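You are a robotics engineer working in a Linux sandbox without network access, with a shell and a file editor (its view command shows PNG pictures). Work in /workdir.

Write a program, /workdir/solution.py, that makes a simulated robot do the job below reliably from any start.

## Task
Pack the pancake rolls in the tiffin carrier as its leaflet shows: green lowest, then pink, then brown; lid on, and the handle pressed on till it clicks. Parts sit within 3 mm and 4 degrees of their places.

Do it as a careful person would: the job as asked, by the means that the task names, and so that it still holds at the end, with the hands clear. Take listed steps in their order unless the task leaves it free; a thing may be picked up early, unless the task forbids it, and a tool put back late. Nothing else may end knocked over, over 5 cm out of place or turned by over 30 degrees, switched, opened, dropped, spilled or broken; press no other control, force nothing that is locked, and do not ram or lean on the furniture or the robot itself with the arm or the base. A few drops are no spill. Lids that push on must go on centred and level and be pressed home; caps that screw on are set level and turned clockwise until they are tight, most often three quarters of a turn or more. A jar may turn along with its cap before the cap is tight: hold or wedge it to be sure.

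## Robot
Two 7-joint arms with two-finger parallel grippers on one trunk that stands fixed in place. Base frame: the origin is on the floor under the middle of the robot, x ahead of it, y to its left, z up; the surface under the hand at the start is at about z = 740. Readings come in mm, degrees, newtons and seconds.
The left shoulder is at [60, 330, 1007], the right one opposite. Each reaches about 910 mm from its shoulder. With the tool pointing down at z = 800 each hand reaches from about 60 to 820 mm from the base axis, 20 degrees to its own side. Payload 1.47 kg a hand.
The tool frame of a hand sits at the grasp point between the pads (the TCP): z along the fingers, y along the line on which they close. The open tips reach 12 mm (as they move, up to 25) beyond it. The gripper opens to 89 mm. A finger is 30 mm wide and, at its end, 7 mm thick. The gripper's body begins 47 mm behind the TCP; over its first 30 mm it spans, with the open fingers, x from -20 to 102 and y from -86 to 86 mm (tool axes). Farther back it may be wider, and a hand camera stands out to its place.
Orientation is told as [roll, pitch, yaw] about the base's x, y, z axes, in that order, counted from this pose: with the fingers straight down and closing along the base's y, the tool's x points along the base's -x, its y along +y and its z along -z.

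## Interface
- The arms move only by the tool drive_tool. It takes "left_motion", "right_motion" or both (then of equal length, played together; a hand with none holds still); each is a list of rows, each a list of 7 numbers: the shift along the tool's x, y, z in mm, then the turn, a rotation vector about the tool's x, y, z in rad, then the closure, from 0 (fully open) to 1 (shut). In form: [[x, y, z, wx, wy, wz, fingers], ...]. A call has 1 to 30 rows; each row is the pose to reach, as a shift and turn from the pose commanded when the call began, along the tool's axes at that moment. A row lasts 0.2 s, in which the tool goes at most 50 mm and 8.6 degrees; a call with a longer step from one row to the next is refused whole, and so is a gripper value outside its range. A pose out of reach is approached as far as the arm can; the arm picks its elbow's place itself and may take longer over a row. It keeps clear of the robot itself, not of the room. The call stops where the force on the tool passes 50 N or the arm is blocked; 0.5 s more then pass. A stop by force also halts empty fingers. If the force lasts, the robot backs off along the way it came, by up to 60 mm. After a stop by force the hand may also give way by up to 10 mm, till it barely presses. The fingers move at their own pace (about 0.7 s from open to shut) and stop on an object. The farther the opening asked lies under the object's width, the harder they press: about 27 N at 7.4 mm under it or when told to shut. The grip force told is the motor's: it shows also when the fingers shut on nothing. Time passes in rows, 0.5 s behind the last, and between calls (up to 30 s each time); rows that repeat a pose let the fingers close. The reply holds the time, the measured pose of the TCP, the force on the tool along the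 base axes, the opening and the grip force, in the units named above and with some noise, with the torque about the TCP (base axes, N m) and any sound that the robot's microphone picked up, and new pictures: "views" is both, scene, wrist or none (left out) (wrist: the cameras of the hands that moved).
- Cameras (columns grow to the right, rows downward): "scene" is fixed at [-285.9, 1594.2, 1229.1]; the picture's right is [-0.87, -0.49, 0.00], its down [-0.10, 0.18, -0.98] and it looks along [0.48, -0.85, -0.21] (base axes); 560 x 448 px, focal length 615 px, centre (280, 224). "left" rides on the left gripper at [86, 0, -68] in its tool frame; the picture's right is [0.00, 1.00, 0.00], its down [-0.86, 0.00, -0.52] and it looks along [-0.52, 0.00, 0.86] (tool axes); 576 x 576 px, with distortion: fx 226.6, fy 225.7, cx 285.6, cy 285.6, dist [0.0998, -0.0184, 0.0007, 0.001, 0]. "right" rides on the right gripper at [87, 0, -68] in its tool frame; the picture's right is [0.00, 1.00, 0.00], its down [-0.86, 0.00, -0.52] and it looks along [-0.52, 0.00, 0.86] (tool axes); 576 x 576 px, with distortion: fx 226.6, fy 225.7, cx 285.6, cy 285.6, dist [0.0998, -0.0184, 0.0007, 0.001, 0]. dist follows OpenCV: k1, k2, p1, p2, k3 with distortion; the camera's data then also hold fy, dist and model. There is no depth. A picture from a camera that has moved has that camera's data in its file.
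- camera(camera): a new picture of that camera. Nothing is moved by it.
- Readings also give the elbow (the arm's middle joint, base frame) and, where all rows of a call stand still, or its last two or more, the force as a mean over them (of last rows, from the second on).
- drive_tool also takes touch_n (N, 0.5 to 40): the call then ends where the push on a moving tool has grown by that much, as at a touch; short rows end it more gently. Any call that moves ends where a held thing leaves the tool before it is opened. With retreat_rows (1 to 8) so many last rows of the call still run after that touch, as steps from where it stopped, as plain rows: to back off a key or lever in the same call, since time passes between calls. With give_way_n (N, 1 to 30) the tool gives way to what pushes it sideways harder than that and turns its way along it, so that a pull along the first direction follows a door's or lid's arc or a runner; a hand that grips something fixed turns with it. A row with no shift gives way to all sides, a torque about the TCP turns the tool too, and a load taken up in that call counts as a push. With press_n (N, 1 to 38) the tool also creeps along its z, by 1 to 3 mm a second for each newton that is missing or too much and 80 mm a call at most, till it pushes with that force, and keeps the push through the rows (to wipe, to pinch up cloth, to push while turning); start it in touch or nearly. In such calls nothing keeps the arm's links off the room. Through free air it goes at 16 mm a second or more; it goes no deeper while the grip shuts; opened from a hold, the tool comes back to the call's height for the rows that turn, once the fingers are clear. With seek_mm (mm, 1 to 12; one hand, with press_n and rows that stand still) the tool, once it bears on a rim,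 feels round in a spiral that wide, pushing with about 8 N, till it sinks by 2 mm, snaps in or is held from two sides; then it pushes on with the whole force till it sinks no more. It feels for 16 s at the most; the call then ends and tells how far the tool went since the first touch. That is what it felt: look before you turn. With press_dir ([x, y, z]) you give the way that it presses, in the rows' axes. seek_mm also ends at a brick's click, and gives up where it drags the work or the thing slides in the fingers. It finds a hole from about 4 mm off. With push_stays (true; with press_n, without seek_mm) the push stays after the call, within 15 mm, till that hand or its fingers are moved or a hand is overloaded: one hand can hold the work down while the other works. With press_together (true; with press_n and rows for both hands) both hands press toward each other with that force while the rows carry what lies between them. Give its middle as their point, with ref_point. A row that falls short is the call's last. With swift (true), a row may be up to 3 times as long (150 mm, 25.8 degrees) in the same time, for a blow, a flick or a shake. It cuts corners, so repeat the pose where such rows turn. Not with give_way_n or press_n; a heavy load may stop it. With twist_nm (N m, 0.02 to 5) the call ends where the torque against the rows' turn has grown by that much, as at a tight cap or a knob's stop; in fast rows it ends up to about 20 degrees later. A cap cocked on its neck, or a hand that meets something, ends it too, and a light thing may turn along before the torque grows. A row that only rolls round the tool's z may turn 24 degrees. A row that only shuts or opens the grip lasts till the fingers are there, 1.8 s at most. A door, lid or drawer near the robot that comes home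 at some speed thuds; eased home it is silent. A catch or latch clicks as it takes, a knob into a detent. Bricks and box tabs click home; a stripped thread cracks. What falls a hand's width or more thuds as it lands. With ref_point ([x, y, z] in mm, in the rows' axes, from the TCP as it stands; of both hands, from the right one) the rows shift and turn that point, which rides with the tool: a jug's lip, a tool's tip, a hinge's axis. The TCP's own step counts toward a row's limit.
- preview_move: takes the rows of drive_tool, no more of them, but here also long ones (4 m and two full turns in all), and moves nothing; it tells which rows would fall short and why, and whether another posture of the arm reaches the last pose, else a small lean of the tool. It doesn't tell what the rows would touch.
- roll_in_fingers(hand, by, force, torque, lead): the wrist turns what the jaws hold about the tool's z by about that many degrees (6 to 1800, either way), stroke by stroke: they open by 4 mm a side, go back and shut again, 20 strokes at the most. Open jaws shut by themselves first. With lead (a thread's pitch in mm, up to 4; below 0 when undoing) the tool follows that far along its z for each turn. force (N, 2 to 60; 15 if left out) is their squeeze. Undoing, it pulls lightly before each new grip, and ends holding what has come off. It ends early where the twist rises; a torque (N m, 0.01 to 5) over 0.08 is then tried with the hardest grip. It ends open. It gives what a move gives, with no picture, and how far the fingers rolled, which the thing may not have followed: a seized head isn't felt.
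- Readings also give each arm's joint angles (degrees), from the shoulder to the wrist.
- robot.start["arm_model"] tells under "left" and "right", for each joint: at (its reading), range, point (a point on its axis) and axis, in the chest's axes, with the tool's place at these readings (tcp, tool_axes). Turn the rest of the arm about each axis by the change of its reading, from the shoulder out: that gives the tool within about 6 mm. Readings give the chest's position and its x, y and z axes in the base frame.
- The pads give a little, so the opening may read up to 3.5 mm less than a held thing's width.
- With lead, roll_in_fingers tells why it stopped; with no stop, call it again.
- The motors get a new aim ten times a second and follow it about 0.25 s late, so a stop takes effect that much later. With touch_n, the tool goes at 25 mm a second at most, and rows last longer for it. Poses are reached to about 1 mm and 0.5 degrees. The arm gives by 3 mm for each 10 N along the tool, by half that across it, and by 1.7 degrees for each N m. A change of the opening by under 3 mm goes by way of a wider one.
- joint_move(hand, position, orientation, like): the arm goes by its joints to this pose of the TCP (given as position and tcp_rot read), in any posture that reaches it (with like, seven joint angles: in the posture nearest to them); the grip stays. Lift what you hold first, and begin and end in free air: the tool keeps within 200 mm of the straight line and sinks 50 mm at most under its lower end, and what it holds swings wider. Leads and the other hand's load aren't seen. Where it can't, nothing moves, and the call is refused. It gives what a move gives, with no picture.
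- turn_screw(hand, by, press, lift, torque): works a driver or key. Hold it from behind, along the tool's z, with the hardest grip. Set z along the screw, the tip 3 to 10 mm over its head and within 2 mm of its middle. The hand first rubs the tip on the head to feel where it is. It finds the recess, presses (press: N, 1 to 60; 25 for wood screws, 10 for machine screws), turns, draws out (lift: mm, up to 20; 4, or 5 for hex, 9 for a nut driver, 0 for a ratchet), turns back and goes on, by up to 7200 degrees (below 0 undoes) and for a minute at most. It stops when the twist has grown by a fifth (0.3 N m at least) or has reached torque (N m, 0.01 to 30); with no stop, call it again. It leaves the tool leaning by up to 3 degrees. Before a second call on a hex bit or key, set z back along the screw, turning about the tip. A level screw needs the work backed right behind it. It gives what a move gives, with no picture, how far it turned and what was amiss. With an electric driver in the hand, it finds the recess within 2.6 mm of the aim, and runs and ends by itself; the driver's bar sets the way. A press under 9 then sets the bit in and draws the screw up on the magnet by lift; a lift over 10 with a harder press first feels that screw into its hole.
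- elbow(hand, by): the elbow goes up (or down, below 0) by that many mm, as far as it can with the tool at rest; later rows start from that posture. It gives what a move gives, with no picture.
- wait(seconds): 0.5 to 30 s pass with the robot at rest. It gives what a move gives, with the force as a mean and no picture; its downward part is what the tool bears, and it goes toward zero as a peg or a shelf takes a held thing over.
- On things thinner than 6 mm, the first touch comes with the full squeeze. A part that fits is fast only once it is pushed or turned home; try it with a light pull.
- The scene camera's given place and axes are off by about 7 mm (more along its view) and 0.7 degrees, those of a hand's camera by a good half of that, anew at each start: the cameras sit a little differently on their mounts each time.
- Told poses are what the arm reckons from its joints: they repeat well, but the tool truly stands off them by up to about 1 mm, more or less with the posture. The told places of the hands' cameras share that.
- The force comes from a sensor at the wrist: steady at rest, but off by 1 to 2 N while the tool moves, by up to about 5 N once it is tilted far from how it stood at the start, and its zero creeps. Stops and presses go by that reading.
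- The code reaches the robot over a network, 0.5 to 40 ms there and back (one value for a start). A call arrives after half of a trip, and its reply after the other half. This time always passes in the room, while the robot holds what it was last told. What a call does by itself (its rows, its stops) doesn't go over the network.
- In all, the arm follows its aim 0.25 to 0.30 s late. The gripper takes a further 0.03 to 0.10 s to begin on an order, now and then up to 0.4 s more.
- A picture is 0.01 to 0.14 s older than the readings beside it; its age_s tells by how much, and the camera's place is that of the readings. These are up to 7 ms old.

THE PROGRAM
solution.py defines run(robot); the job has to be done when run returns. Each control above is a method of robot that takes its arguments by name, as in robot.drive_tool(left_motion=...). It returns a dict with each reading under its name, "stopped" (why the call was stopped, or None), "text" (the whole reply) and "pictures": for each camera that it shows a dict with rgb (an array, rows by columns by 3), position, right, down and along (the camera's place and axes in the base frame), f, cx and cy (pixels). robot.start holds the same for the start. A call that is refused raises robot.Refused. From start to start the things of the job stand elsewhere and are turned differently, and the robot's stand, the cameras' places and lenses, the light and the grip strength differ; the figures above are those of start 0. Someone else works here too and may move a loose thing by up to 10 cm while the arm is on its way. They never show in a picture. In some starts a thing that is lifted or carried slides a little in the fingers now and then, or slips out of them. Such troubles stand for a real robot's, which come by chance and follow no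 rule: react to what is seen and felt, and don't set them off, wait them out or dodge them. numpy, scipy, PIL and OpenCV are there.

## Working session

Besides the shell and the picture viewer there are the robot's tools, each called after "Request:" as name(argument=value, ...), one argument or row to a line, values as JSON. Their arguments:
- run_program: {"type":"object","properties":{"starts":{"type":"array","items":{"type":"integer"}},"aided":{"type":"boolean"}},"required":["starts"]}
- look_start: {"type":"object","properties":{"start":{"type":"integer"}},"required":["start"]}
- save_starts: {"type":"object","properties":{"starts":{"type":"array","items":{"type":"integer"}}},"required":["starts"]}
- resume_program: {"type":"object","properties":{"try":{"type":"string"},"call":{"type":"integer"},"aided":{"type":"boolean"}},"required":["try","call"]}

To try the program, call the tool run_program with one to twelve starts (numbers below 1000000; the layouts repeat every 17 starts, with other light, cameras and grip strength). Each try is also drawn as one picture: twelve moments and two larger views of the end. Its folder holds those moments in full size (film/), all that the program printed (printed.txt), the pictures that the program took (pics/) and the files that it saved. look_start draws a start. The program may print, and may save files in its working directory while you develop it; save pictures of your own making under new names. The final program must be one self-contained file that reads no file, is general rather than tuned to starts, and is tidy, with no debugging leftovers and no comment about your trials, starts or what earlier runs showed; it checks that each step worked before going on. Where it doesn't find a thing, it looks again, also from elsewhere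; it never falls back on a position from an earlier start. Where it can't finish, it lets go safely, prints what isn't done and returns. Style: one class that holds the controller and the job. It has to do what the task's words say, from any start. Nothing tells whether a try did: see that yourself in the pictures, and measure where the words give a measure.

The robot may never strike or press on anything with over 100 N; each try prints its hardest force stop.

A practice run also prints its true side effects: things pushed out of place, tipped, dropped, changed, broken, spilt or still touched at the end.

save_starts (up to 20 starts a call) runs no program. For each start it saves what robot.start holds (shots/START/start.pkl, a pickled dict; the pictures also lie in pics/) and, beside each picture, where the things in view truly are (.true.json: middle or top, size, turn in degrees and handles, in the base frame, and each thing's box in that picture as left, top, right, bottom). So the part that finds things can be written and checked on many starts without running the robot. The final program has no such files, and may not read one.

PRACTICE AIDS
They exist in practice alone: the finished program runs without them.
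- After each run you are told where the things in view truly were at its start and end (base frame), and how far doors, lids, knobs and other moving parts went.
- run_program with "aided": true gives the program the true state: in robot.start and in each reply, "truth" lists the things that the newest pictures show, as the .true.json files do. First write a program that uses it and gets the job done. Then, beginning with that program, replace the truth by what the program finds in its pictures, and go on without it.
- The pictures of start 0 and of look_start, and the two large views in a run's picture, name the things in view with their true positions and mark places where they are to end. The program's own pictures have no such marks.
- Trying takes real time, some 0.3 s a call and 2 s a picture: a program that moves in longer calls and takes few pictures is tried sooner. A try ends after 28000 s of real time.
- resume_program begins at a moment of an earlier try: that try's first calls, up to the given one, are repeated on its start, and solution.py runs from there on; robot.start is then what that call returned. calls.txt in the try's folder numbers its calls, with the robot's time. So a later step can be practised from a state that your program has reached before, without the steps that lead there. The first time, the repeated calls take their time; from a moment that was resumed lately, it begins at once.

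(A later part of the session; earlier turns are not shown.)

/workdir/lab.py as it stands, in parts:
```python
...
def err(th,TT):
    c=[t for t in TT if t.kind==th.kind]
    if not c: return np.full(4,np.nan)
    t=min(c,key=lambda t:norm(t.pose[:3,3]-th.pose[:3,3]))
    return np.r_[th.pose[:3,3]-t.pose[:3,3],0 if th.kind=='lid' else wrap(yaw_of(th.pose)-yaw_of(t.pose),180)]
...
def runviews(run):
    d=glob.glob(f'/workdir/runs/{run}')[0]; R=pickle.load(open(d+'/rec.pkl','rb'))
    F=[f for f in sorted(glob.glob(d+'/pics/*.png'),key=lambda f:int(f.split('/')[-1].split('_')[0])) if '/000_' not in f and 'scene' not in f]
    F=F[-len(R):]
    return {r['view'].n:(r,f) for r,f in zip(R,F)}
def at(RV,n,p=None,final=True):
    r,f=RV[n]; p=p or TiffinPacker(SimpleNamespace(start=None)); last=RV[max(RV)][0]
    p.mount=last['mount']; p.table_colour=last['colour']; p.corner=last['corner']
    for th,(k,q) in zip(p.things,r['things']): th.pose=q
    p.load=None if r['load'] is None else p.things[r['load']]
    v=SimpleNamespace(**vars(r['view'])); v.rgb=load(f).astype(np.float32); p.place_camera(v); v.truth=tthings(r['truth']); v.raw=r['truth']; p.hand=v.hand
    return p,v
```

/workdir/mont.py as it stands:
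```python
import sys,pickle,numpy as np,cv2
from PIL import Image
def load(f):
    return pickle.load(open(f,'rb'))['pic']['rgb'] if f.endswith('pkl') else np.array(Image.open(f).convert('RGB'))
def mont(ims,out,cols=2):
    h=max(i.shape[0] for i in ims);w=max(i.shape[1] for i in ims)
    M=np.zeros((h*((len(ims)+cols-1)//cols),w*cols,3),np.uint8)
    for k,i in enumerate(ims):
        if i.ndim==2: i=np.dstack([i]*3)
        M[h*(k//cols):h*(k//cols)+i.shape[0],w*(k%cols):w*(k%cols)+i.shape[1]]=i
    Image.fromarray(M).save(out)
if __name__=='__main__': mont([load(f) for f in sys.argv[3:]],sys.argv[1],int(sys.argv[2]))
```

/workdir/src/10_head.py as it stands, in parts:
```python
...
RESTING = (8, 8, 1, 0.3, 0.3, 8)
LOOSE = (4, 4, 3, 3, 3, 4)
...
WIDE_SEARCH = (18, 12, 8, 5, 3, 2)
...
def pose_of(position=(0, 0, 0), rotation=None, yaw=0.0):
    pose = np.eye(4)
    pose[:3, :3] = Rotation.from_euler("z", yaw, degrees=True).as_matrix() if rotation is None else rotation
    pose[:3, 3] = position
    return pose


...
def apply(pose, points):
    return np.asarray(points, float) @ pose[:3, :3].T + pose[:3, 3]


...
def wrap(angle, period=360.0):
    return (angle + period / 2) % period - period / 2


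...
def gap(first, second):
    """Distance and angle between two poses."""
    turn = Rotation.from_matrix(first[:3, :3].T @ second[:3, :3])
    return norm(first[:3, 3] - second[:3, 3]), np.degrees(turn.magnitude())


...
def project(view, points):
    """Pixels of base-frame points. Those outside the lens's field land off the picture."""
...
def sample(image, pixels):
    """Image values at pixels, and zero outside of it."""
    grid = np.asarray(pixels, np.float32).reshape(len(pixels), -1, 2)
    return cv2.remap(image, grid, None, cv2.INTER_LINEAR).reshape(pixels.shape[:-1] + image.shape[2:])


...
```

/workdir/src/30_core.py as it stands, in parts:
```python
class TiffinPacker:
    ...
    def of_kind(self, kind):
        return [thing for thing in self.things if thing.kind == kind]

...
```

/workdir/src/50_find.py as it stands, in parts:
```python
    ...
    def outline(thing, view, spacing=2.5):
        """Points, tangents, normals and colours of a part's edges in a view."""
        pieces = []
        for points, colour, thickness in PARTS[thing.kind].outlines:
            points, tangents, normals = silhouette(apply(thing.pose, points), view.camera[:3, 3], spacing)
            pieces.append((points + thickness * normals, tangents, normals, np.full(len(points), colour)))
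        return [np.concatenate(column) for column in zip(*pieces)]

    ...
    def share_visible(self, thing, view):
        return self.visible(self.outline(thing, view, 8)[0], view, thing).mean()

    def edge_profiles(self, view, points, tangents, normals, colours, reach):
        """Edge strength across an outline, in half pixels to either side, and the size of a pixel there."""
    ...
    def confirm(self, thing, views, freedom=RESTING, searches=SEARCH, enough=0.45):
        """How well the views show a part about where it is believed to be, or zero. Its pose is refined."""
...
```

```bash
cd /workdir && cat src/60_watch.py src/80_job.py dev.py ed.py
```

```text
    # ---------------------------------------------------------------- keeping track of parts

    def survey(self):
        """Calibrates both cameras and finds every part."""
        for self.hand in SIDE:
            self.unwind()
        views = []
        for hand in ("right", "left"):
            self.work_with(hand)
            views += self.calibrate()
            self.learn_table_colour([view for view in views if view.hand == hand])
        self.find_table(views)
        for kind in PARTS:
            poses = self.candidates(kind, views)
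            for thing in self.of_kind(kind):
                self.identify(thing, poses, views)

    def look_at(self, points, height=170.0, axes=None, unlike=None):
        """Takes a picture from the handiest pose over the posts that shows the points past the fingers."""
        middle = points.mean(axis=0)
        now = self.coordinates(pose_of(middle, self.tool[:3, :3] if axes is None else axes))
        ahead = bearing(middle - SHOULDER[self.hand])
        turns = [now[3:], *block((now[3], ahead - 50, ahead, ahead + 50), [0], (0, 20, 35, 50))]
        offsets = block(range(-150, 151, 30), range(-150, 151, 30), [height])
        if unlike:
            offsets = offsets[norm((middle + offsets - unlike.camera[:3, 3])[:, :2], axis=1) > 100]
        options = sorted(itertools.product(turns, offsets),
                         key=lambda option: norm(option[0] - now[3:]) * (3 if self.load else 1) + norm(option[1][:2]))
        best, most = None, -1.0
        for turn, offset in options:
            axes = attitude(*turn)
            tool = pose_of(middle + offset - axes @ CAMERA_IN_TOOL, axes)
            tool = shifted(tool, max(8 - self.headroom(tool), 0) * UP)
            x, y, z = (sight := apply(inv(tool), points) - CAMERA_IN_TOOL).T
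            shown = (x < 0.2 * z) & (x > -0.95 * z) & (abs(y) < 0.9 * np.hypot(x, z))
            if self.load and shown.mean() > most + 0.08:
                probes = CAMERA_IN_TOOL + unit(sight)[:, None] * np.arange(30, 180, 3)[:, None]
                shown &= distance_to(SimpleNamespace(kind=self.load.kind, pose=self.in_hand), probes).min(axis=1) > 3
            if shown.mean() > most + 0.08 and self.strain(tool, self.hand) < 0.8 and self.free_room([tool]) > 15:
                best, most = tool, shown.mean()
                if most > 0.92:
                    break
        if best is None:
            raise RuntimeError("the camera cannot be brought there")
        self.travel(best)
        return self.look()

    def whereabouts(self, thing, last_seen, views):
        """Poses at which a lost part may be. It may also have fallen onto the carrier."""
        top = self.stack[-1]
        if thing is top:
            return self.candidates(thing.kind, views, TABLE_Z if last_seen is None else last_seen[2, 3])
        poses = self.candidates(thing.kind, views)
        if self.frame.pose is not None and (top.kind == "tin" or thing.kind == "tin"):
            floor = (self.seats(thing.kind)[0] @ inv(PARTS[thing.kind].stance))[2, 3]
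            poses = [pose for pose in self.candidates(thing.kind, views, floor) if self.in_carrier(pose)] + poses
        return poses

    @staticmethod
    def fallen(kind, poses, view):
        """Poses of a fallen part that have its patch on the same lines of sight as the given ones."""
        eye, patch = view.camera[:3, 3], PARTS[kind].patch[1] * UP
        for pose, fall in itertools.product(poses, PARTS[kind].falls):
            seen, lying = apply(pose, patch) - eye, apply(pose @ fall, patch) - eye
            yield shifted(pose @ fall, seen * lying[2] / seen[2] - lying)

    def spot(self, thing, place, last_seen):
        """Looks for a part around a place, and gives two views of it if it is there."""
        views, stacked = [self.look_at(place + ring(140, 0, 24), height=340)], among(thing, self.stack)
        poses = self.whereabouts(thing, last_seen, views)
        falls = [] if stacked else self.fallen(thing.kind, poses[:4], views[0])
        if self.identify(thing, poses, views) or self.identify(thing, falls, views, FALLEN):
            with suppress(RuntimeError):
                views.append(self.look_at(apply(thing.pose, PARTS[thing.kind].corners), unlike=views[0]))
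            freedom = RESTING if stacked else ROLLED if thing.kind in LAYERS else FALLEN
            if self.recognise(thing, views, freedom, WIDE_SEARCH, enough=0.35):
                self.settle(thing)
                return views
        thing.pose = None
        return None

    def search(self, thing):
        """Looks for a part that is not where it was believed to be: near there first, then all over the table."""
        places = [] if thing.pose is None else [np.r_[thing.pose[:2, 3], TABLE_Z]]
        places += sorted(block((430, 680), (-330, -100, 130, 400), [TABLE_Z]),
                         key=lambda place: norm(place - (places or [self.tool[:3, 3]])[0]))
        last_seen, thing.pose = thing.pose, None
        for place in places:
            with suppress(RuntimeError):
                if not self.load and place[1] * SIDE[self.hand] < -300:
                    self.work_with(OTHER[self.hand])
                if views := self.spot(thing, place, last_seen):
                    return views
        raise LookupError(f"the {thing.kind} is nowhere to be seen")

    def take_stock(self):
        """Looks for each part of the job whose place is not known."""
        for thing in self.things:
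            if thing.pose is None and (thing is self.frame or PARTS[thing.kind].openings):
                self.search(thing)

    def settle(self, thing):
        """Puts a part that was measured to lie about flat on the table or a tray exactly so."""
        rest = self.floor_under(thing.pose[:3, 3]) + PARTS[thing.kind].stance[2, 3]
        if max(abs(thing.pose[2, 3] - rest), np.radians(tilt_of(thing.pose)) * PARTS[thing.kind].radius) < 2.5:
            thing.pose = pose_of(np.r_[thing.pose[:2, 3], rest], yaw=yaw_of(thing.pose))

    def still_there(self, thing, view):
        """False if a view ought to show a part and does not."""
        believed = thing.pose
        there = self.share_visible(thing, view) < 0.3 or self.confirm(thing, [view], enough=0.25)
        there, thing.pose = there and gap(believed, thing.pose)[0] < 8, believed
        return there

    def missing_near(self, thing, view):
        """The loose parts around a part that a view shows to have gone."""
        return [other for other in self.others(thing) if PARTS[other.kind].openings
                and not self.in_carrier(other.pose) and gap(other.pose, thing.pose)[0] < 230
                and self.share_visible(other, view) > 0.6 and not self.still_there(other, view)]

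    def follow_carrier(self, views):
        """Refines the carrier's pose by its top part and its posts, and tells whether the views show it there."""
        top, before = self.stack[-1], self.stack[-1].pose
        if not self.confirm(top, views, freedom=(4, 4, 1, 0.3, 0.3, 3)):
            return False
        top.pose = upright(top.pose)
        if top is not self.unchecked:
            for thing in self.stack[:-1] + self.packed_rolls:
                thing.pose = top.pose @ inv(upright(before)) @ thing.pose
        if top.kind in ("tin", "lid"):
            self.fit(self.frame, views, (0.2, 0.2, 0.2, 0.02, 0.02, 0.3), (5, 3, 2, 2))
        return True

    def locate_carrier(self, axes=None):
        """Gives views from where the carrier shows well. If it has been moved, it is found anew."""
        top, before = self.stack[-1], self.stack[-1].pose
        height = PARTS[top.kind].skin[:, 2].max() if top is not self.frame else 0
        views = [self.look_at(apply(before, ring(85, height, 24)), axes=axes)]
        if self.follow_carrier(views):
            return views
        carrier = [(thing, inv(before) @ thing.pose) for thing in self.others(self.load) if self.in_carrier(thing.pose)]
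        for thing, _ in carrier:
            thing.pose = before if thing is top else None
        found = before
        try:
            views = self.search(top)
            found = pose_of(top.pose[:3, 3], yaw=yaw_of(before) + wrap(yaw_of(top.pose) - yaw_of(before), 180))
        finally:
            for thing, relative in carrier:
                thing.pose = found @ relative
        if top.kind == "lid":
            self.best_turn(self.frame, views)
        raise RuntimeError("the carrier has been moved")

    def holds(self, thing, force=0.25):
        """Whether the fingers press on something as wide as a part. A light force is read several times."""
        forces = [self.reading("grip_force")]
        while len(forces) < 4 and np.mean(forces) < force + 0.5:
            self.drive([self.tool])
            forces.append(self.reading("grip_force"))
        return 2.5 < self.reading("grip_width") < PARTS[thing.kind].openings[2] + 3.5 and np.mean(forces) > force

    def check_load(self, view):
        """Measures how the load sits in the fingers. If it has left them, it is looked for."""
        load, held = self.load, self.holds(self.load)
        freedom = PINCHED if load.kind in LAYERS else LOOSE
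        if self.confirm(load, [view], freedom, (24, 16, 10, 6, 4, 3, 2), enough=0.3 if held else 0.45):
            self.in_hand = inv(view.tool) @ load.pose
        elif not held:
            self.load = None
            self.search(load)
            if load.kind in ("tin", "lid") and self.in_carrier(load.pose):
                self.stack.append(load)
                self.unchecked = load
            if load.kind in LAYERS:
                self.stroke(load, FLATTENING)
            raise RuntimeError(f"the {load.kind} has left the hand")

    # ---------------------------------------------------------------- the job

    def loose(self, kind):
        """The parts of a kind that are not packed yet."""
        return [thing for thing in self.of_kind(kind) if not among(thing, self.stack + self.packed_rolls)]

    def move_aside(self, thing):
        """Takes a part to lay it on a free spot. A roll with no room for the fingers is pushed clear first."""
        cost, hand, grip = self.best_grip(thing, self.free_seats(thing), cramped=True)
        if cost < np.inf:
            self.pick_up(thing, hand, grip, self.put_aside)
        elif thing.kind not in LAYERS or not self.stroke(thing, PUSHING):
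            raise LookupError(f"no hand can take the {thing.kind}")

    def fetch(self, thing, plan, errand):
        """Picks a part up as planned. Where no grip would get it to its seat, it is laid elsewhere first."""
        cost, hand, grip = plan
        if cost < np.inf:
            self.pick_up(thing, hand, grip, errand)
        else:
            self.move_aside(thing)

    def hemmed_in(self):
        """A loose part that would be hard to take once all the tins are stacked beside it, if there is one."""
        def ease(thing):
            return min(awkward + self.taking(thing, hand, grip) for hand in SIDE for grip, awkward in grips(thing.kind))

        near = [thing for thing in self.others() if thing.kind in (*LAYERS, "handle")
                and not self.in_carrier(thing.pose) and gap(thing.pose, self.frame.pose)[0] < 220]
        self.things += [SimpleNamespace(kind="tin", pose=shifted(self.frame.pose, (BASE_HEIGHT + TIN_HEIGHT * level) * UP))
                        for level in range(3)]
        hard = next((thing for thing in near if ease(thing) > 4), None)
        del self.things[-3:]
        return hard

    def misfit(self, thing, seats):
        """How far a part is off the nearest of the seats, as a share of what the task allows."""
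        seat = min(seats, key=lambda seat: gap(thing.pose, seat)[1])
        angle = tilt_of(thing.pose) if thing.kind == "lid" else gap(thing.pose, seat)[1]
        return max(norm((thing.pose - seat)[:2, 3]) / 3, angle / 4)

    def add_part(self, kind):
        """Tells whether a tin, the lid or the handle is seen to be on. If not, one is fetched."""
        self.locate_carrier()
        if self.unchecked:
            thing, self.unchecked = self.stack.pop(), None
            if kind == "handle" or self.misfit(thing, self.seats(kind)) < 1.1:
                self.stack.append(thing)
                return True
        thing = min(self.loose(kind), key=lambda thing: (
            not self.in_carrier(thing.pose), tilt_of(thing.pose) < 5, norm(thing.pose[:2, 3])))
        if kind == "tin" and (neighbour := self.hemmed_in()):
            self.move_aside(neighbour)
        else:
            errand = {"tin": self.thread_tin, "lid": self.set_lid, "handle": self.press_handle}[kind]
            self.fetch(thing, self.best_grip(thing, self.seats(kind)), errand)
        return False

    def bedded(self, colour):
        """Looks into the top tin, and gives the rolls that lie there, each with its misfit and its nearest bed."""
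        views, found = self.locate_carrier(), []
        for roll in [roll for roll in self.loose(colour) if self.in_carrier(roll.pose)]:
            seen = self.confirm(roll, views)
            misfit, bed = min((self.misfit(roll, self.seats(colour, bed)), bed) for bed in BEDS)
            if seen and misfit < 2.5:
                found.append((roll, misfit, bed))
            else:
                self.search(roll)
        return found

    def add_rolls(self, colour):
        """Tells whether three rolls are seen to lie right in the top tin. If not, one is eased or fetched."""
        right = {}
        for roll, misfit, bed in self.bedded(colour):
            if misfit > 0.7 and self.eased.count((colour, bed)) < 4:
                self.eased.append((colour, bed))
                self.ease_roll(roll, bed)
                return False
            if misfit < 1:
                right[bed] = roll
        beds = [bed for bed in BEDS if bed not in right]
        rolls = [roll for roll in self.loose(colour) if not among(roll, right.values())]
        if not beds:
            self.packed_rolls += right.values()
        elif 0 in right:
            self.move_aside(right[0])
        else:
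            plans = {(index, bed): self.best_grip(roll, self.seats(colour, bed))
                     for index, roll in enumerate(rolls) for bed in beds}
            first = min(itertools.permutations(range(len(rolls))), key=lambda order: (
                not self.in_carrier(rolls[order[0]].pose), sum(min(plans[pair][0], 30) for pair in zip(order, beds))))[0]
            self.fetch(rolls[first], plans[first, beds[0]], partial(self.lay_roll, beds[0]))
        return not beds

    def complete(self, kind):
        """Works at one step of the leaflet till it is seen to be done."""
        step, rounds = (self.add_rolls, 24) if kind in LAYERS else (self.add_part, 16)
        for _ in range(rounds):
            try:
                self.take_stock()
                if self.load:
                    self.errand()
                elif step(kind):
                    return
            except (RuntimeError, self.robot.Refused) as mishap:
                print(f"Once more: {mishap}.")
        raise LookupError("too many attempts went wrong")

    def withdraw(self):
        """Sets down what the hand still holds, on a free spot or else right where it is, and clears the hand."""
        troubles = (RuntimeError, LookupError, self.robot.Refused)
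        with suppress(*troubles):
            if self.load:
                self.put_aside()
        with suppress(*troubles):
            if self.load:
                self.lower(shifted(self.load.pose, (TABLE_Z - self.load.pose[2, 3]) * UP), beyond=0, force=2)
                self.let_go(self.load.pose)
            self.park()

    def pack(self):
        steps = [kind for colour in LAYERS for kind in ("tin", colour)] + ["lid", "handle"]
        try:
            self.survey()
            while steps:
                self.complete(steps[0])
                steps.pop(0)
            print("The carrier is packed.")
        except (RuntimeError, LookupError, self.robot.Refused) as reason:
            print(f"Not done: {', '.join(steps)} ({reason}).")
        self.withdraw()


def run(robot):
    TiffinPacker(robot).pack()


# ---- development hooks
import pickle, time, traceback, builtins, os
np.set_printoptions(precision=1, suppress=True, linewidth=200)
_N={'carrier frame':'frame','enamel tin':'tin','enamel lid':'lid','carrier handle':'handle','green pancake roll':'green','pink pancake roll':'pink','brown pancake roll':'brown'}
_LOG=open('log.txt','w'); _REC=[]; _SUM=[]
def _log(*a): print(*a,file=_LOG,flush=True)
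class _Robot:
    def __init__(s,r): s.r=r; s.start=r.start; s.Refused=r.Refused; s.n=0; s.truth=[]; s.ey=0; s.t=0
    def __getattr__(s,name):
        def call(**k):
            s.n+=1; d=getattr(s.r,name)(**k); s.t=d.get('time',s.t)
            if name=='camera': s.truth=d.get('truth') or []; return d
            h=k.get('hand') or ('left' if 'left_motion' in k else 'right'); s.ey=min(s.ey,d['right_elbow'][1]) if s.n>5 else 0
            ex=[l[:110] for l in d['text'].splitlines() if not l.startswith(('left_','right_','left joints','right joints','chest','time','truth'))]
            _log('     #%d t%.0f %s %s'%(s.n,s.t,name[:5],h[0]),len(k.get(h+'_motion',[])),{a:b for a,b in k.items() if 'motion' not in a and a!='hand'} or '',np.array(d[h+'_position']),np.array(d[h+'_tcp_rot']),'F',np.array(d[h+'_ft_force']),'w',d[h+'_grip_width'],d[h+'_grip_force'],'J',np.array(d[h+'_joint angles']).astype(int),ex or '')
            return d
        return call
def _err(p,th):
    c=[t for t in p.robot.truth if _N.get(t['name'])==th.kind]
    if not c or th.pose is None: return ''
    mid=apply(th.pose,[0,0,{'tin':22.5,'lid':18,'handle':34.3,'frame':90}.get(th.kind,0)])
    t=min(c,key=lambda t:norm(t['centre']-mid))
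    return 'err %s yaw %.1f tilt %.1f/%s'%(mid-t['centre'],0 if th.kind=='lid' else wrap(yaw_of(th.pose)-t['yaw'],180),tilt_of(th.pose),t['tilt'])
def _state(p):
    T=p.robot.truth; f=[t for t in T if t['name']=='carrier frame']
    if not f: return ''
    F=pose_of([*f[0]['centre'][:2],0],yaw=f[0]['yaw'])
    return 'frame %s %d '%(f[0]['centre'][:2],f[0]['yaw'])+' '.join('%s(%.1f,%.1f,%d|%d,%d)'%(_N[t['name']][:2],*apply(inv(F),t['centre']),0 if 'lid' in t['name'] else wrap(t['yaw']-f[0]['yaw'],90),t['tilt']) for t in sorted(T,key=lambda t:t['centre'][2]) if t['name'] in _N and t is not f[0] and norm(apply(inv(F),t['centre'])[:2])<75)
class Dev(TiffinPacker):
    def look(p):
        v=super().look(); v.n=p.robot.n
        _REC.append(dict(view=SimpleNamespace(**{k:x for k,x in vars(v).items() if k not in('rgb','free')}),truth=p.robot.truth,things=[(t.kind,t.pose) for t in p.things],load=next((i for i,t in enumerate(p.things) if t is p.load),None),mount=p.mount,colour=p.table_colour,corner=p.corner))
        _log('   #%d LOOK'%v.n,_state(p)); return v
    def fit(p,th,views,*a,**k):
        b=th.pose; r=super().fit(th,views,*a,**k)
        if p.quiet is not None: p.quiet.append(float(r)); return r
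        _log('   fit',th.kind,[v.n for v in views],'sup %.2f'%r,th.pose[:3,3],'%.1f'%yaw_of(th.pose),'moved %.1f %.1f'%gap(b,th.pose),_err(p,th) if views[0].n==_REC[-1]['view'].n else ''); return r
    def still_there(p,th,v):
        p.quiet=[]; r=super().still_there(th,v); q=p.quiet; p.quiet=None
        if q and (not r or max(q)<.5): _log('   still_there',th.kind,r,np.round(q,2).tolist())
        return r
    quiet=None
    def misfit(p,th,seats):
        r=super().misfit(th,seats)
        if r<5: _log('   misfit',th.kind,'%.2f'%r,apply(inv(p.stack[-1].pose),th.pose[:3,3]))
        return r
def _trace(name):
    f=getattr(TiffinPacker,name)
    def g(p,*a,**k):
        _log('>',name,*[getattr(x,'kind',x if isinstance(x,(str,int,float)) else '') for x in a],p.coordinates(a[0].pose@a[2]) if name=='pick_up' else '')
        try: return f(p,*a,**k)
        except Exception as e:
            if not hasattr(e,'seen'): e.seen=1; _log('!!',name,repr(e)); _SUM.append('#%d %s'%(p.robot.n,str(e)[:70]))
            raise
    setattr(Dev,name,g)
for _n in 'survey complete add_part add_rolls pick_up search locate_carrier check_load put_aside lay_roll thread_tin set_lid press_handle let_go move_aside ease_roll lay_flat stroke'.split():
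    if hasattr(TiffinPacker,_n): _trace(_n)
def run(robot):
    p=Dev(_Robot(robot)); t0=time.process_time()
    try:
        p.pack()
        if 'extra' in globals(): extra(p)
    except Exception: _log(traceback.format_exc()); print(traceback.format_exc()[-600:])
    p.robot.camera(camera='scene'); _log('END',_state(p),_SUM,'calls',p.robot.n,'pics',len(_REC),'t',p.robot.t,'cpu %.0f'%(time.process_time()-t0),'elbow',p.robot.ey)
    pickle.dump(_REC,open('rec.pkl','wb'))
def sub(f,*pairs):
    import glob
    f=glob.glob(f'/workdir/src/{f}*')[0]; s=open(f).read()
    for a,b in zip(pairs[::2],pairs[1::2]):
        assert s.count(a)==1,(f,s.count(a),a)
        s=s.replace(a,b)
    open(f,'w').write(s)
def meth(f,name,new):
    import glob,re
    f=glob.glob(f'/workdir/src/{f}*')[0]; s=open(f).read()
    m=re.search(r'(    @\w+\n)?    def '+name+r'\(.*?(?=\n    def |\n    @|\n    # ---|\n\ndef |\Z)',s,re.S); assert m,name
    open(f,'w').write(s[:m.start()]+new.lstrip('\n')+s[m.end()+(0 if new else 1):])
```

```bash
cd /workdir && cat src/70_handle.py
```

```text
    # ---------------------------------------------------------------- choosing grips

    def seats(self, kind, bed=0):
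        """The poses in which a part sits right on the top of the carrier."""
        top = self.stack[-1].pose
        if kind in LAYERS:
            return [top @ pose_of([BED_PITCH * bed, 0, TIN_FLOOR + ROLL_MIDDLE], yaw=yaw) for yaw in (90, -90)]
        if kind == "lid":
            return [top @ pose_of((TIN_HEIGHT - LID_PLUG) * UP, yaw=yaw) for yaw in range(0, 360, 45)]
        height = POST_HEIGHT - SOCKET_DEPTH if kind == "handle" else BASE_HEIGHT + TIN_HEIGHT * (len(self.stack) - 1)
        return [upright(self.frame.pose) @ pose_of(height * UP, yaw=yaw) for yaw in (0, 180)]

    def way_down(self, kind, seat):
        """A part's pose before it goes down to its seat, and where it is let go."""
        inward = (self.stack[-1].pose[:3, 3] - seat[:3, 3]) * [1, 1, 0]
        if not self.in_carrier(seat):
            return shifted(seat, 50 * UP), shifted(seat, 2 * UP)
        if kind in LAYERS:
            return shifted(seat, 50 * UP + 0.28 * inward), shifted(seat, 10 * UP + 0.043 * inward)
        return shifted(seat, (self.frame.pose[2, 3] + POST_HEIGHT + 14 - seat[2, 3]) * UP), seat

    def difficulty(self, hand, tools, opening, thing, room_wanted):
        """How tight and how strained it is for a hand to pass these poses; infinite if it cannot."""
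        strain = max(self.strain(tool, hand) for tool in tools)
        if strain > 1:
            return np.inf
        points = self.hand_points(tools, hand, opening)
        points[:, 2] += (self.floor_under(tools[0][:3, 3]) + 5 - points[:, 2]).clip(0, 8)
        room = self.room_for(points, thing)
        return np.inf if room < 0.1 else strain ** 2 + 4 * np.exp(-room / room_wanted)

    def repeats(self, hand, tool):
        """How often a hand has already gone for about this pose."""
        return sum(norm((tool - tried)[:3, 3]) < 25 and gap(tool, tried)[1] < 20 for tried in self.attempts[hand])

    def taking(self, thing, hand, grip):
        """The difficulty of taking a part. It grows with each earlier attempt of the same sort."""
        tool = thing.pose @ grip
        tools = [tool, backed_off(tool, 20), backed_off(tool, HOVER), shifted(tool, HOVER * UP)]
        return self.repeats(hand, tool) + self.difficulty(hand, tools, self.opening_for(thing), thing, 2.0)

    def opening_for(self, thing):
        """How wide the fingers go round a part: only just wide enough where it lies in the carrier."""
        return PARTS[thing.kind].openings[3 if self.in_carrier(thing.pose) else 0]

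    def in_carrier(self, pose):
        return norm((pose - self.frame.pose)[:2, 3]) < POST_RADIUS - 15

    def setting(self, thing, hand, grip, seat):
        """The difficulty of setting a part on a seat."""
        above, down = (pose @ grip for pose in self.way_down(thing.kind, seat))
        tools = [down, shifted(down, (above - down)[:3, 3] / 3), above]
        return self.difficulty(hand, tools, np.mean(PARTS[thing.kind].openings[2:]), thing, 1.5)

    def best_grip(self, thing, seats, cramped=False):
        """The cost, hand and grip of the easiest way to take a part to one of the seats."""
        ways = grips(thing.kind, cramped or self.in_carrier(thing.pose))
        takes = sorted(((awkward + self.taking(thing, hand, grip), hand, grip) for hand in SIDE for grip, awkward in ways),
                       key=lambda take: take[0])
        best = (np.inf, None, None)
        for cost, hand, grip in takes:
            if cost >= best[0]:
                break
            cost += min(self.setting(thing, hand, grip, seat) for seat in seats)
            if cost < best[0]:
                best = (cost, hand, grip)
        return best

    def free_seats(self, thing):
        """Poses for a part on the roomiest spots of the table, the best first."""
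        def room(points):
            return np.min([distance_to(other, points) - 30 * (other is self.frame) for other in self.others(thing)], 0)

        bands = [block(range(370, 601, 10), range(y, y + 121, 10), [TABLE_Z]) for y in (-190, -60, 70)]
        scores = [room(band + 9 * UP).clip(None, 110) - norm(band[:, :2] - [470, 0], axis=1) / 8 for band in bands]
        places = [bands[index][scores[index].argmax()] for index in np.argsort(-np.max(scores, axis=1))]
        model = PARTS[thing.kind]
        stances = [model.stance] + [fall for fall in model.falls if tilt_of(fall) > 45]
        seats = [pose_of(place, yaw=yaw_of(self.frame.pose) + yaw) @ stance
                 for stance in stances for place in places for yaw in (90, -90, 45, -45, 135, -135, 0, 180)]
        return [seat for seat in seats if room(apply(seat, model.skin)).min() > 10] or seats[:8]

    # ---------------------------------------------------------------- taking and setting down

    def pick_up(self, thing, hand, grip, errand):
        """Takes a part, after a last look at it from right above. The errand is what is to be done with it."""
        self.work_with(hand)
        self.opening[hand] = self.opening_for(thing)
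        self.attempts[hand].append(thing.pose @ grip)
        self.travel(backed_off(thing.pose @ grip, HOVER))
        believed, above, view = thing.pose, self.tool, self.look()
        seen = self.recognise(thing, [view], RESTING, WIDE_SEARCH, enough=0.45)
        missing = self.missing_near(thing, view) if seen else [thing]
        for other in missing:
            self.search(other)
        if missing or max(gap(believed, thing.pose)) > 10:
            raise RuntimeError(f"something has been moved at the {thing.kind}")
        self.settle(thing)
        tool = thing.pose @ grip
        if self.move(backed_off(tool, 35), tool, step=5, touch_n=3) and gap(self.tool, tool)[0] > 3:
            self.move(above)
            raise RuntimeError(f"the fingers met something beside the {thing.kind}")
        if not self.close_on(thing):
            self.move(above)
            self.search(thing)
            raise RuntimeError(f"the fingers missed the {thing.kind}")
        self.load, self.in_hand, self.errand = thing, inv(grip), errand
        self.carry(self.way_down(thing.kind, thing.pose)[0], step=12)

    def close_on(self, thing):
        """Tells whether the fingers get hold of a part. A soft roll is pinched no narrower than it takes."""
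        soft = thing.kind in LAYERS
        for narrower in (0, 0.7, 1.4) if soft else (0,):
            self.set_opening(PARTS[thing.kind].openings[1] - narrower, rest=2 if soft else 1)
            if self.holds(thing, force=0.5):
                return True
            self.set_opening(self.opening_for(thing))
        return False

    def carry(self, *poses, **options):
        """Moves the load straight through poses of its own, and tells why it stopped short, if it did."""
        return self.move(*(pose @ inv(self.in_hand) for pose in poses), **options)

    def lower(self, pose, beyond, force):
        """Lowers the load to a pose and slowly a little beyond. Gives how far over the pose it comes to rest."""
        if not self.carry(shifted(pose, 8 * UP), step=5, touch_n=4):
            self.carry(shifted(pose, -beyond * UP), step=1.5, touch_n=force)
        return self.load.pose[2, 3] - pose[2, 3]

    def let_go(self, seat):
        """Opens the fingers just enough, and draws them back along themselves."""
        load, self.load = self.load, None
        load.pose = seat
        self.set_opening(PARTS[load.kind].openings[3])
        self.move(backed_off(self.tool, 40), step=10)

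    def put_aside(self):
        """Sets the load down on a free spot of the table, in the handiest pose to which there is a way."""
        self.check_load(self.look())
        seats, grip = self.free_seats(self.load), inv(self.in_hand)
        costs = [self.setting(self.load, self.hand, grip, seat) + rank / 6 for rank, seat in enumerate(seats)]
        for rank in np.argsort(costs)[:np.isfinite(costs).sum()]:
            with suppress(RuntimeError):
                self.travel(self.way_down(self.load.kind, seats[rank])[0] @ grip)
                self.lower(seats[rank], beyond=0 if self.load.kind in LAYERS else 3, force=2)
                self.let_go(seats[rank])
                return
        raise RuntimeError(f"there is no room for the {self.load.kind}")

    def bring_over(self, bed=0):
        """Brings the load over its seat, looks at both once more, and gives the seat."""
        def chosen_seat():
            cost = partial(self.setting, self.load, self.hand, inv(self.in_hand))
            seat = min(self.seats(kind, bed), key=cost)
            if cost(seat) == np.inf:
                self.errand = self.put_aside
                raise RuntimeError(f"the {kind} needs another grip")
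            return seat

        kind = self.load.kind
        self.check_load(self.look())
        views = self.locate_carrier((chosen_seat() @ inv(self.in_hand))[:3, :3])
        planned = chosen_seat()
        self.travel(self.way_down(kind, planned)[0] @ inv(self.in_hand))
        view = self.look()
        self.check_load(view)
        if not (self.still_there(self.stack[-1], view) and self.follow_carrier([view, *views])):
            raise RuntimeError("the carrier has been moved")
        return min(self.seats(kind, bed), key=lambda seat: gap(seat, planned)[1])

    def leave_on_carrier(self, seat):
        self.unchecked = self.load
        self.stack.append(self.load)
        self.let_go(seat)

    def lay_roll(self, bed, again=False):
        """Lowers a roll into a bed as far as the fingers fit. If that fails twice, it is taken anew."""
        seat = self.bring_over(bed)
        above, down = self.way_down(self.load.kind, seat)
        fingers = apply(down @ inv(self.in_hand), hand_shape(round(PARTS[self.load.kind].openings[3])).points)
        fingers = fingers[fingers[:, 2] < seat[2, 3] + 11]
        sink = next((sink for sink in np.arange(9.5, 0, -0.5)
                     if distance_to(self.stack[-1], fingers - sink * UP).min(initial=9) > 0.4), 0)
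        down = shifted(down, -sink * UP)
        if self.carry(above, down, step=4, touch_n=2) and gap(self.load.pose, down)[0] > 4:
            self.carry(above, step=10)
            self.errand = self.put_aside if again else partial(self.lay_roll, bed, again=True)
            raise RuntimeError("the roll met something on its way into the tin")
        self.let_go(seat)

    def ease_roll(self, roll, bed):
        """Rests the fingertips astride a roll that lies a little off its seat, and slides it there."""
        def just_over(grip):
            fingers = np.vstack(hand_shape(ASTRIDE_OPENING).fingers)
            tools = (backed_off(roll.pose @ grip, distance) for distance in np.arange(0, HOVER, 0.5))
            return next(shifted(tool, UP) for tool in tools if distance_to(roll, apply(tool, fingers)).min() > 0)

        def cost(way):
            hand, tool = way
            tools = [shifted(tool, -4 * UP), backed_off(tool, 20), backed_off(tool, HOVER)]
            return 2 * norm(tool[:2, 2]) + self.difficulty(hand, tools, ASTRIDE_OPENING, roll, 2.0)

        hand, tool = way = min(itertools.product(SIDE, [just_over(grip) for grip, _ in grips(roll.kind)]), key=cost)
        if cost(way) == np.inf:
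            raise RuntimeError(f"no hand gets at the {roll.kind}")
        self.work_with(hand)
        self.opening[hand] = ASTRIDE_OPENING
        self.travel(backed_off(tool, HOVER))
        if not self.still_there(roll, self.look()):
            raise RuntimeError("the carrier has been moved")
        seat = min(self.seats(roll.kind, bed), key=lambda seat: gap(seat, roll.pose)[1])
        slide = shifted(seat, (roll.pose - seat)[2, 3] * UP) @ inv(upright(roll.pose))
        if not self.move(tool, step=3, touch_n=2.5) and self.press_lightly(force=2, depth=9):
            self.move(slide @ self.tool, step=0.6)
        self.move(shifted(self.tool, 4 * UP), backed_off(tool, HOVER), step=10)

    def stroke(self, roll, strokes):
        """Draws the shut fingertips past a roll by the handiest of the strokes. Tells whether one has room."""
        def plan(hand, sign, x, y, z, azimuth, lean, tilt):
            axes = attitude(yaw_of(ground) + azimuth, lean, tilt)
            tips = np.vstack(hand_shape(0).fingers[:2]) @ axes.T
            first = pose_of(apply(ground, [x * sign, y * sign, z]) - [*tips.mean(axis=0)[:2], tips[:, 2].min()], axes)
            way = ground[:3, :3] @ strokes.way * sign
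            cost = self.difficulty(hand, [first, shifted(first, HOVER * UP)], 0, None, 2.0)
            if cost == np.inf or self.room_for(np.vstack([core + unit(way) * far for far in (18, 35)]), *rolls) < 7:
                return np.inf, hand, first, way
            tools = [shifted(first, strokes.rise * UP + way * share) for share in (0.33, 0.67, 1)]
            cost += self.difficulty(hand, tools, 0, roll, 3.0) + self.repeats(hand, first) + 2 * norm(axes[:2, 2])
            return cost + 3 * unit(way) @ unit((self.frame.pose - ground)[:3, 3]), hand, first, way

        ground = pose_of(np.r_[roll.pose[:2, 3], self.floor_under(roll.pose[:3, 3])], yaw=yaw_of(roll.pose))
        core = apply(ground, block(range(-24, 25, 8), [0], [ROLL_MIDDLE]))
        rolls = [thing for thing in self.things if thing.kind in LAYERS]
        plans = [plan(hand, sign, *start) for hand in SIDE for sign in (1, -1) for start in strokes.starts]
        cost, hand, first, way = min(plans, key=lambda plan: plan[0])
        if cost == np.inf:
            return False
        self.work_with(hand)
        self.opening[hand] = 0
        self.attempts[hand].append(first)
        self.travel(shifted(first, HOVER * UP))
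        if not self.still_there(roll, self.look()):
            self.search(roll)
            raise RuntimeError(f"the {roll.kind} has been moved")
        drop = ground[2, 3] - self.floor_under(first[:3, 3])
        clear = not self.move(shifted(first, bool(strokes.rise) * (3 - drop) * UP), step=5, touch_n=3)
        if clear and strokes.rise:
            clear = self.press_lightly(force=1, depth=9)
            self.move(shifted(self.tool, (drop + strokes.rise) * UP), step=10)
        if clear:
            self.move(shifted(self.tool, way), step=3, touch_n=5)
        self.move(shifted(self.tool, 30 * UP), step=10)
        self.search(roll)
        return True

    def press_lightly(self, force, depth):
        """Goes down step by step, reading the force at rest, and tells whether that has grown so much."""
        start, pushes = self.tool, []
        for down in np.arange(0, depth, 0.6):
            self.drive([shifted(start, -down * UP)] * 3)
            pushes.append(self.reading("ft_force")[2])
            if pushes[-1] - pushes[0] > force:
                return True
        return False

    def thread_tin(self):
        """Lowers a tin with its lugs over the posts. Where a lug lands on a post, it tries beside that."""
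        seat = self.bring_over()
        above = self.way_down("tin", seat)[0]
        tips = shifted(seat, (self.frame.pose[2, 3] + POST_HEIGHT - LUG_HEIGHT - seat[2, 3]) * UP)
        self.carry(above, step=5)
        for slide in (0, 1.5, -1.5, 3, -3):
            if self.lower(tips @ pose_of([slide, 0, 0]), beyond=14, force=3) < -11:
                break
            self.carry(shifted(self.load.pose, 8 * UP), step=5)
        if self.load.pose[2, 3] > tips[2, 3] - 11 or self.lower(seat @ pose_of([slide, 0, 0]), beyond=3, force=3) > 8:
            self.carry(above, step=10, touch_n=8)
            raise RuntimeError("the tin did not go down the posts")
        self.leave_on_carrier(seat)

    def set_lid(self):
        seat = self.bring_over()
        above = self.way_down("lid", seat)[0]
        self.carry(above, step=5)
        if self.lower(seat, beyond=5, force=6) > 3:
            self.carry(above, step=10)
            raise RuntimeError("the lid did not go home")
        self.leave_on_carrier(seat)

    def press_handle(self):
        """Feels the handle's sockets onto the posts, presses till they click, and tries them with a light pull."""
        seat = self.bring_over()
        above = self.way_down("handle", seat)[0]
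        self.sounds.clear()
        self.carry(above, step=5)
        if self.lower(shifted(seat, SOCKET_DEPTH * UP), beyond=8, force=3) > -4:
            self.drive([self.tool] * 5, press_n=8, press_dir=(-self.tool[2, :3]).tolist(), seek_mm=5)
        self.carry(shifted(self.load.pose, (seat[2, 3] - 8 - self.load.pose[2, 3]) * UP), step=1, touch_n=14)
        fast = self.carry(shifted(self.load.pose, 28 * UP), step=1, touch_n=3)
        if not fast or self.load.pose[2, 3] > seat[2, 3] + (5 if self.sounds else 1):
            raise RuntimeError("the handle did not click")
        self.leave_on_carrier(seat)
```

```bash
cd /workdir && cat t13.py t14.py lab.py; ls; ls tries 2>/dev/null | tail -30
```

```text
from lab import *
import os
def held(glob_,kind='tin'):
    for d in sorted(glob.glob('/workdir/runs/'+glob_)):
        run=os.path.basename(d)
        if not os.path.exists(d+'/rec.pkl'): continue
        RV=runviews(run)
        for n,(r,f) in RV.items():
            if r['load'] is not None and r['things'][r['load']][0]==kind: yield run,n,RV
def lugmodel(z0,z1,yi=10.6,yo=13.2,xi=84.4,xo=87,x0=70.5):
    return [*both(block((x0,xo),(yi,yo),(z0,z1))),*both(block((x0,xo),(-yo,-yi),(z0,z1))),*both(block((xi,xo),(-yo,yo),(z0,z1)))]
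if __name__=='__main__':
    ims=[]
    base=PARTS['tin'].outlines[:3]
    for run,n in (('042_start50',494),('042_start36',121),('042_start50',468),('042_start36',82)):
        p,v=at(runviews(run),n); t=p.load
        PARTS['tin'].outlines=base
        p.fit(t,[v],LOOSE,(24,16,10,6,4,3,2))
        PARTS['tin'].outlines=base+lugmodel(39.5,42.5)
        best=[]
        P0=t.pose
        for yaw in np.arange(-10,10,.25):
            t.pose=P0@pose_of(yaw=yaw); e=p.outline(t,v,1); o=(norm(apply(inv(t.pose),e[0])[:,:2],axis=1)>73)&p.visible(e[0],v,t)
            s=p.edge_profiles(v,*(c[o] for c in e),2)[0].max(axis=1); best.append((np.mean(s/(s+.1)),yaw))
        print(run,n,max(best),np.round([b[0] for b in best[::2]],2))
        t.pose=P0@pose_of(yaw=max(best)[1]); print(err(t,v.truth))
        c=(project(v,apply(t.pose,[[80,0,41],[-80,0,41]])));c=c[c[:,1].argmin()]
        x,y=(c*5).astype(int); im=draw(p,v,[t],5); im=np.pad(im,((0,400),(0,400),(0,0)))
        ims.append(im[y-220:y+220,x-400:x+400])
    mont(ims,'/tmp/a.png',2)
from t13 import *
base=PARTS['tin'].outlines[:3]; old=PARTS['tin'].outlines
L=lugmodel(33.5,41,xi=84.2,xo=86.9)
faces=[o for y in (-13.2,-10.6,10.6,13.2) for o in both(block((70.5,86.9 if abs(y)>12 else 84.2),[y],(33.5,41)))]
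PARTS['tin'].solids[2]=((70,87),(10.5,13.2),(33.5,41),0); PARTS['tin'].solids[3]=((84.2,87),(-13.2,13.2),(33.5,41),0)
R=[]
for run,n,RV in held(sys.argv[1]):
    p,v=at(RV,n); t=p.load; P=t.pose; row=[]
    PARTS['tin'].outlines=old+L[:4]
    s=p.confirm(t,[v],LOOSE,(24,16,10,6,4,3,2),enough=.3); e0=err(t,v.truth)[3]; row+=[s,e0]
    if not s: continue
    P0=t.pose; S=[]; Y=np.arange(-12,12.1,.5)
    for yaw in Y:
      S.append([])
      for O in (old,old+L[:4],base+L[:4]+lugmodel(41,41,xi=84.2,xo=86.9)[:4]):
        PARTS['tin'].outlines=O
        t.pose=P0@pose_of(yaw=yaw); e=p.outline(t,v); o=(norm(apply(inv(t.pose),e[0])[:,:2],axis=1)>74)&(sample(v.free,project(v,e[0]))>.99)
        s=p.edge_profiles(v,*(c[o] for c in e),2)[0].max(axis=1)
        S[-1]+=[np.mean(s**2/(s**2+.07**2))]
    for s in np.array(S).T:
        good=abs(Y+e0)<1.4; row+=[s[good].max()-s[~good].max(),Y[s.argmax()]+e0]
    R.append(row); print(run,n,np.array(row),flush=True)
R=np.array(R); print('n',len(R),'mean',R.mean(0),'\nmin',R.min(0),(abs(R)>1.4).sum(0))
import glob,pickle,json,sys
from mont import mont,load
exec(''.join(open(f).read() for f in sorted(glob.glob('/workdir/src/*.py'))))
np.set_printoptions(precision=2,suppress=True,linewidth=170)
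def truth(s):
    T={}
    for c in ['scene','left','right']:
        for t in json.load(open(f'/workdir/shots/{s%17}/pics/000_{c}.true.json'))['things']: T[(t['name'],tuple(t['centre']))]=t
    return list(T.values())
def surveys():
    for f in sorted(glob.glob('/workdir/runs/*/survey.pkl')):
        V=pickle.load(open(f,'rb'))
        for v in V: v.rgb=v.rgb.astype(np.float32); v.free=v.free.astype(np.float32)
        yield int(f.split('start')[1].split('/')[0]),V
def startviews(s):
    d=pickle.load(open(f'/workdir/shots/{s}/start.pkl','rb')); out=[]
    p=TiffinPacker(SimpleNamespace(start=d,camera=lambda camera:d))
    for p.hand in SIDE: out.append(p.look())
    return out
NAME={'carrier frame':'frame','enamel tin':'tin','enamel lid':'lid','carrier handle':'handle','green pancake roll':'green','pink pancake roll':'pink','brown pancake roll':'brown','white parts tray':'white tray','red parts tray':'red tray','carrier leaflet':'leaflet'}
def tthings(T):
    out=[]
    for t in T:
        k=NAME.get(t['name'])
        if k: out.append(SimpleNamespace(kind=k,pose=pose_of([*t['centre'][:2],t['centre'][2] if k in LAYERS else t['foot_top_z'][0]],yaw=t['yaw']),tilt=t['tilt']))
    return out
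def err(th,TT):
    c=[t for t in TT if t.kind==th.kind]
    if not c: return np.full(4,np.nan)
    t=min(c,key=lambda t:norm(t.pose[:3,3]-th.pose[:3,3]))
    return np.r_[th.pose[:3,3]-t.pose[:3,3],0 if th.kind=='lid' else wrap(yaw_of(th.pose)-yaw_of(t.pose),180)]
def draw(p,view,things,k=2):
    im=cv2.resize(np.clip(view.rgb*1.3,0,255).astype(np.uint8),None,fx=k,fy=k,interpolation=cv2.INTER_CUBIC)
    for th in things:
        e=p.outline(th,view); sh=p.visible(e[0],view,th)
        for q in project(view,e[0][sh]): cv2.circle(im,tuple((((q+.5)*k-.5)*8).round().astype(int)),6,(255,255,0),-1,cv2.LINE_AA,3)
    return im
def packer0():
    s,V=next(surveys()); p=TiffinPacker(SimpleNamespace(start=None))
    for p.hand in SIDE:
        vs=[v for v in V if v.hand==p.hand]; p.learn_table_colour(vs); p.mount[p.hand]=inv(vs[0].told)@vs[0].camera
    return p
def oldview(p,f,hand):
    d=pickle.load(open('/workdir/runs/'+f+'.pkl','rb')); p.hand=hand
    p.state={hand+'_position':d['pose'][0],hand+'_tcp_rot':Rotation.from_matrix(d['pose'][1]@FINGERS_DOWN).as_euler('xyz',degrees=True),hand+'_grip_width':d.get('w') or 89}
    p.robot=SimpleNamespace(camera=lambda camera:{'pictures':{hand:d['pic']},**p.state,'text':''})
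    v=p.look(); v.truth=tthings(d['truth'] or []); return v
def rect(v,pose,ua,va,ur,vr,k=5,w=0):
    U,W=np.meshgrid(np.arange(ur[0],ur[1],1/k),np.arange(vr[1],vr[0],-1/k))
    P=np.full(U.shape+(3,),float(w)); P[...,ua]=U; P[...,va]=W
    px=project(v,apply(pose,P)).astype(np.float32)
    im=np.clip(cv2.remap(v.rgb,px,None,cv2.INTER_CUBIC),0,255).astype(np.uint8)
    for u in range(-200,200,10):
        for q in range(-200,200,10):
            cv2.circle(im,(int((u-ur[0])*k),int((vr[1]-q)*k)),2 if u%50==0 or q%50==0 else 1,(0,0,255) if u and q else (255,255,0),-1)
    return im
def runviews(run):
    d=glob.glob(f'/workdir/runs/{run}')[0]; R=pickle.load(open(d+'/rec.pkl','rb'))
    F=[f for f in sorted(glob.glob(d+'/pics/*.png'),key=lambda f:int(f.split('/')[-1].split('_')[0])) if '/000_' not in f and 'scene' not in f]
    F=F[-len(R):]
    return {r['view'].n:(r,f) for r,f in zip(R,F)}
def at(RV,n,p=None,final=True):
    r,f=RV[n]; p=p or TiffinPacker(SimpleNamespace(start=None)); last=RV[max(RV)][0]
    p.mount=last['mount']; p.table_colour=last['colour']; p.corner=last['corner']
    for th,(k,q) in zip(p.things,r['things']): th.pose=q
    p.load=None if r['load'] is None else p.things[r['load']]
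    v=SimpleNamespace(**vars(r['view'])); v.rgb=load(f).astype(np.float32); p.place_camera(v); v.truth=tthings(r['truth']); v.raw=r['truth']; p.hand=v.hand
    return p,v
ba.py
base.py
calib.py
clr.py
collect.py
crop.py
dev.py
dev_build.py
ed.py
exp.py
extra.py
fin.py
geo.py
gf.py
gm.py
gs.py
gs2.py
gs3.py
gt.py
he0_left.npy
he0_right.npy
kin.py
kin2.py
lab.py
lf.sh
lg.sh
log.txt
lq.sh
lying.py
meas.py
mont.py
pics
plansim.py
rep.py
resume.py
runs
shots
show.py
solution.py
src
st.py
start0
survey.py
t1.py
t10.py
t11.py
t12.py
t13.py
t14.py
t15.py
t2.py
t3.py
t4.py
t5.py
t6.py
t7.py
t8.py
t9.py
x1.py
x2.py
x3.py
```

```bash
cd /workdir && cp -r src src_042 && export OMP_NUM_THREADS=1 OPENBLAS_NUM_THREADS=1 && cat > t16.py <<'EOF'
# best_turn variants on resting tins / frames and on held tins
from lab import *
import os
def scores(p,t,views,Y):
    P0=t.pose; S=[]
    for yaw in Y:
        pose=P0@pose_of(yaw=yaw); a=[];b=[]
        for v in views:
            e=p.outline(SimpleNamespace(kind=t.kind,pose=pose),v); o=norm(apply(inv(pose),e[0])[:,:2],axis=1)>74
            s=p.edge_profiles(v,*(c[o] for c in e),2)[0].max(axis=1); a.append(s); b.append(sample(v.free,project(v,e[0][o]))>.99)
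        s=np.concatenate(a); f=np.concatenate(b); q=s[f]**2/(s[f]**2+.07**2)
        S.append([np.sum(s/(s+.1)), q.sum()/max(len(q),1), q.sum()/max(len(q),25), (q-.5).sum(), (q-.35).sum()])
    return np.array(S)
R={'rest':[],'held':[],'frame':[]}
for d in sorted(glob.glob('/workdir/runs/'+sys.argv[1])):
    run=os.path.basename(d); RV=runviews(run); ns=sorted(RV)
    for i,n in enumerate(ns):
        r=RV[n][0]
        if r['load'] is not None and r['things'][r['load']][0]=='tin':
            p,v=at(RV,n); t=p.load
            if p.confirm(t,[v],LOOSE,(24,16,10,6,4,3,2),enough=.3):
                e0=err(t,v.truth)[3]; Y=np.arange(-12,12.1,.5); S=scores(p,t,[v],Y); R['held'].append(wrap(Y[S.argmax(0)]+e0,180))
            r0=RV[ns[i-1]][0]
            if r0['load'] is None:
                p,v=at(RV,ns[i-1]); t=p.things[r['load']]
                if t.pose is not None and p.confirm(t,[v],RESTING,WIDE_SEARCH,enough=.2):
                    e0=err(t,v.truth)[3]; Y=np.arange(-90,90,2); S=scores(p,t,[v],Y); R['rest'].append(wrap(Y[S.argmax(0)]+e0,180))
    # survey
    p,_=at(RV,ns[12]); V=[at(RV,n)[1] for n in ns[:12]]; TT=sum([v.truth for v in V],[])
    for t in p.of_kind('tin')+[p.frame]:
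        if t.pose is None: continue
        best=sorted(V,key=lambda view:-p.share_visible(t,view)/gap(view.camera,t.pose)[0])[:3]
        e0=err(t,TT)[3]; Y=np.arange(-90,90,2); S=scores(p,t,best,Y); R['frame'].append(wrap(Y[S.argmax(0)]+e0,180))
for k,x in R.items():
    x=np.array(x); print(k,len(x),'>1.4',(abs(x)>1.4).sum(0),'>4',(abs(x)>4).sum(0))
EOF
(python t16.py '042_start[34]*' > /tmp/a.txt 2>&1 &  python t16.py '04[01]_start*' > /tmp/b.txt 2>&1; wait; cat /tmp/a.txt /tmp/b.txt); ls runs | tail -60
```

```text
rest 31 >1.4 [0 0 0 0 0] >4 [0 0 0 0 0]
held 132 >1.4 [34  2 19  2 14] >4 [32  0 17  0 12]
frame 44 >1.4 [2 1 1 1 1] >4 [0 0 0 0 0]
Traceback (most recent call last):
  File "/workdir/t16.py", line 29, in <module>
    p,_=at(RV,ns[12]); V=[at(RV,n)[1] for n in ns[:12]]; TT=sum([v.truth for v in V],[])
              ~~^^^^
IndexError: list index out of range
014_start12
014_start2
014_start4
014_start5
014_start9
015_start4
016_start14
016_start15
016_start2
016_start26
016_start3
016_start5
016_start6
016_start8
017_start26
018_start26
019_start26
020_start26
021_start26
022_start26
023_start26
024_start8
025_start8
026_start8
027_start3
028_start14
029_start14
030_start14
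031_start17
031_start18
031_start20
031_start21
031_start23
031_start24
031_start27
031_start28
031_start29
031_start30
031_start32
031_start33
032_start20
033_start20
034_start20
035_start20
036_start30
039_start28
040_start28
041_start28
042_start35
042_start36
042_start38
042_start39
042_start40
042_start41
042_start43
042_start44
042_start45
042_start47
042_start49
042_start50
```

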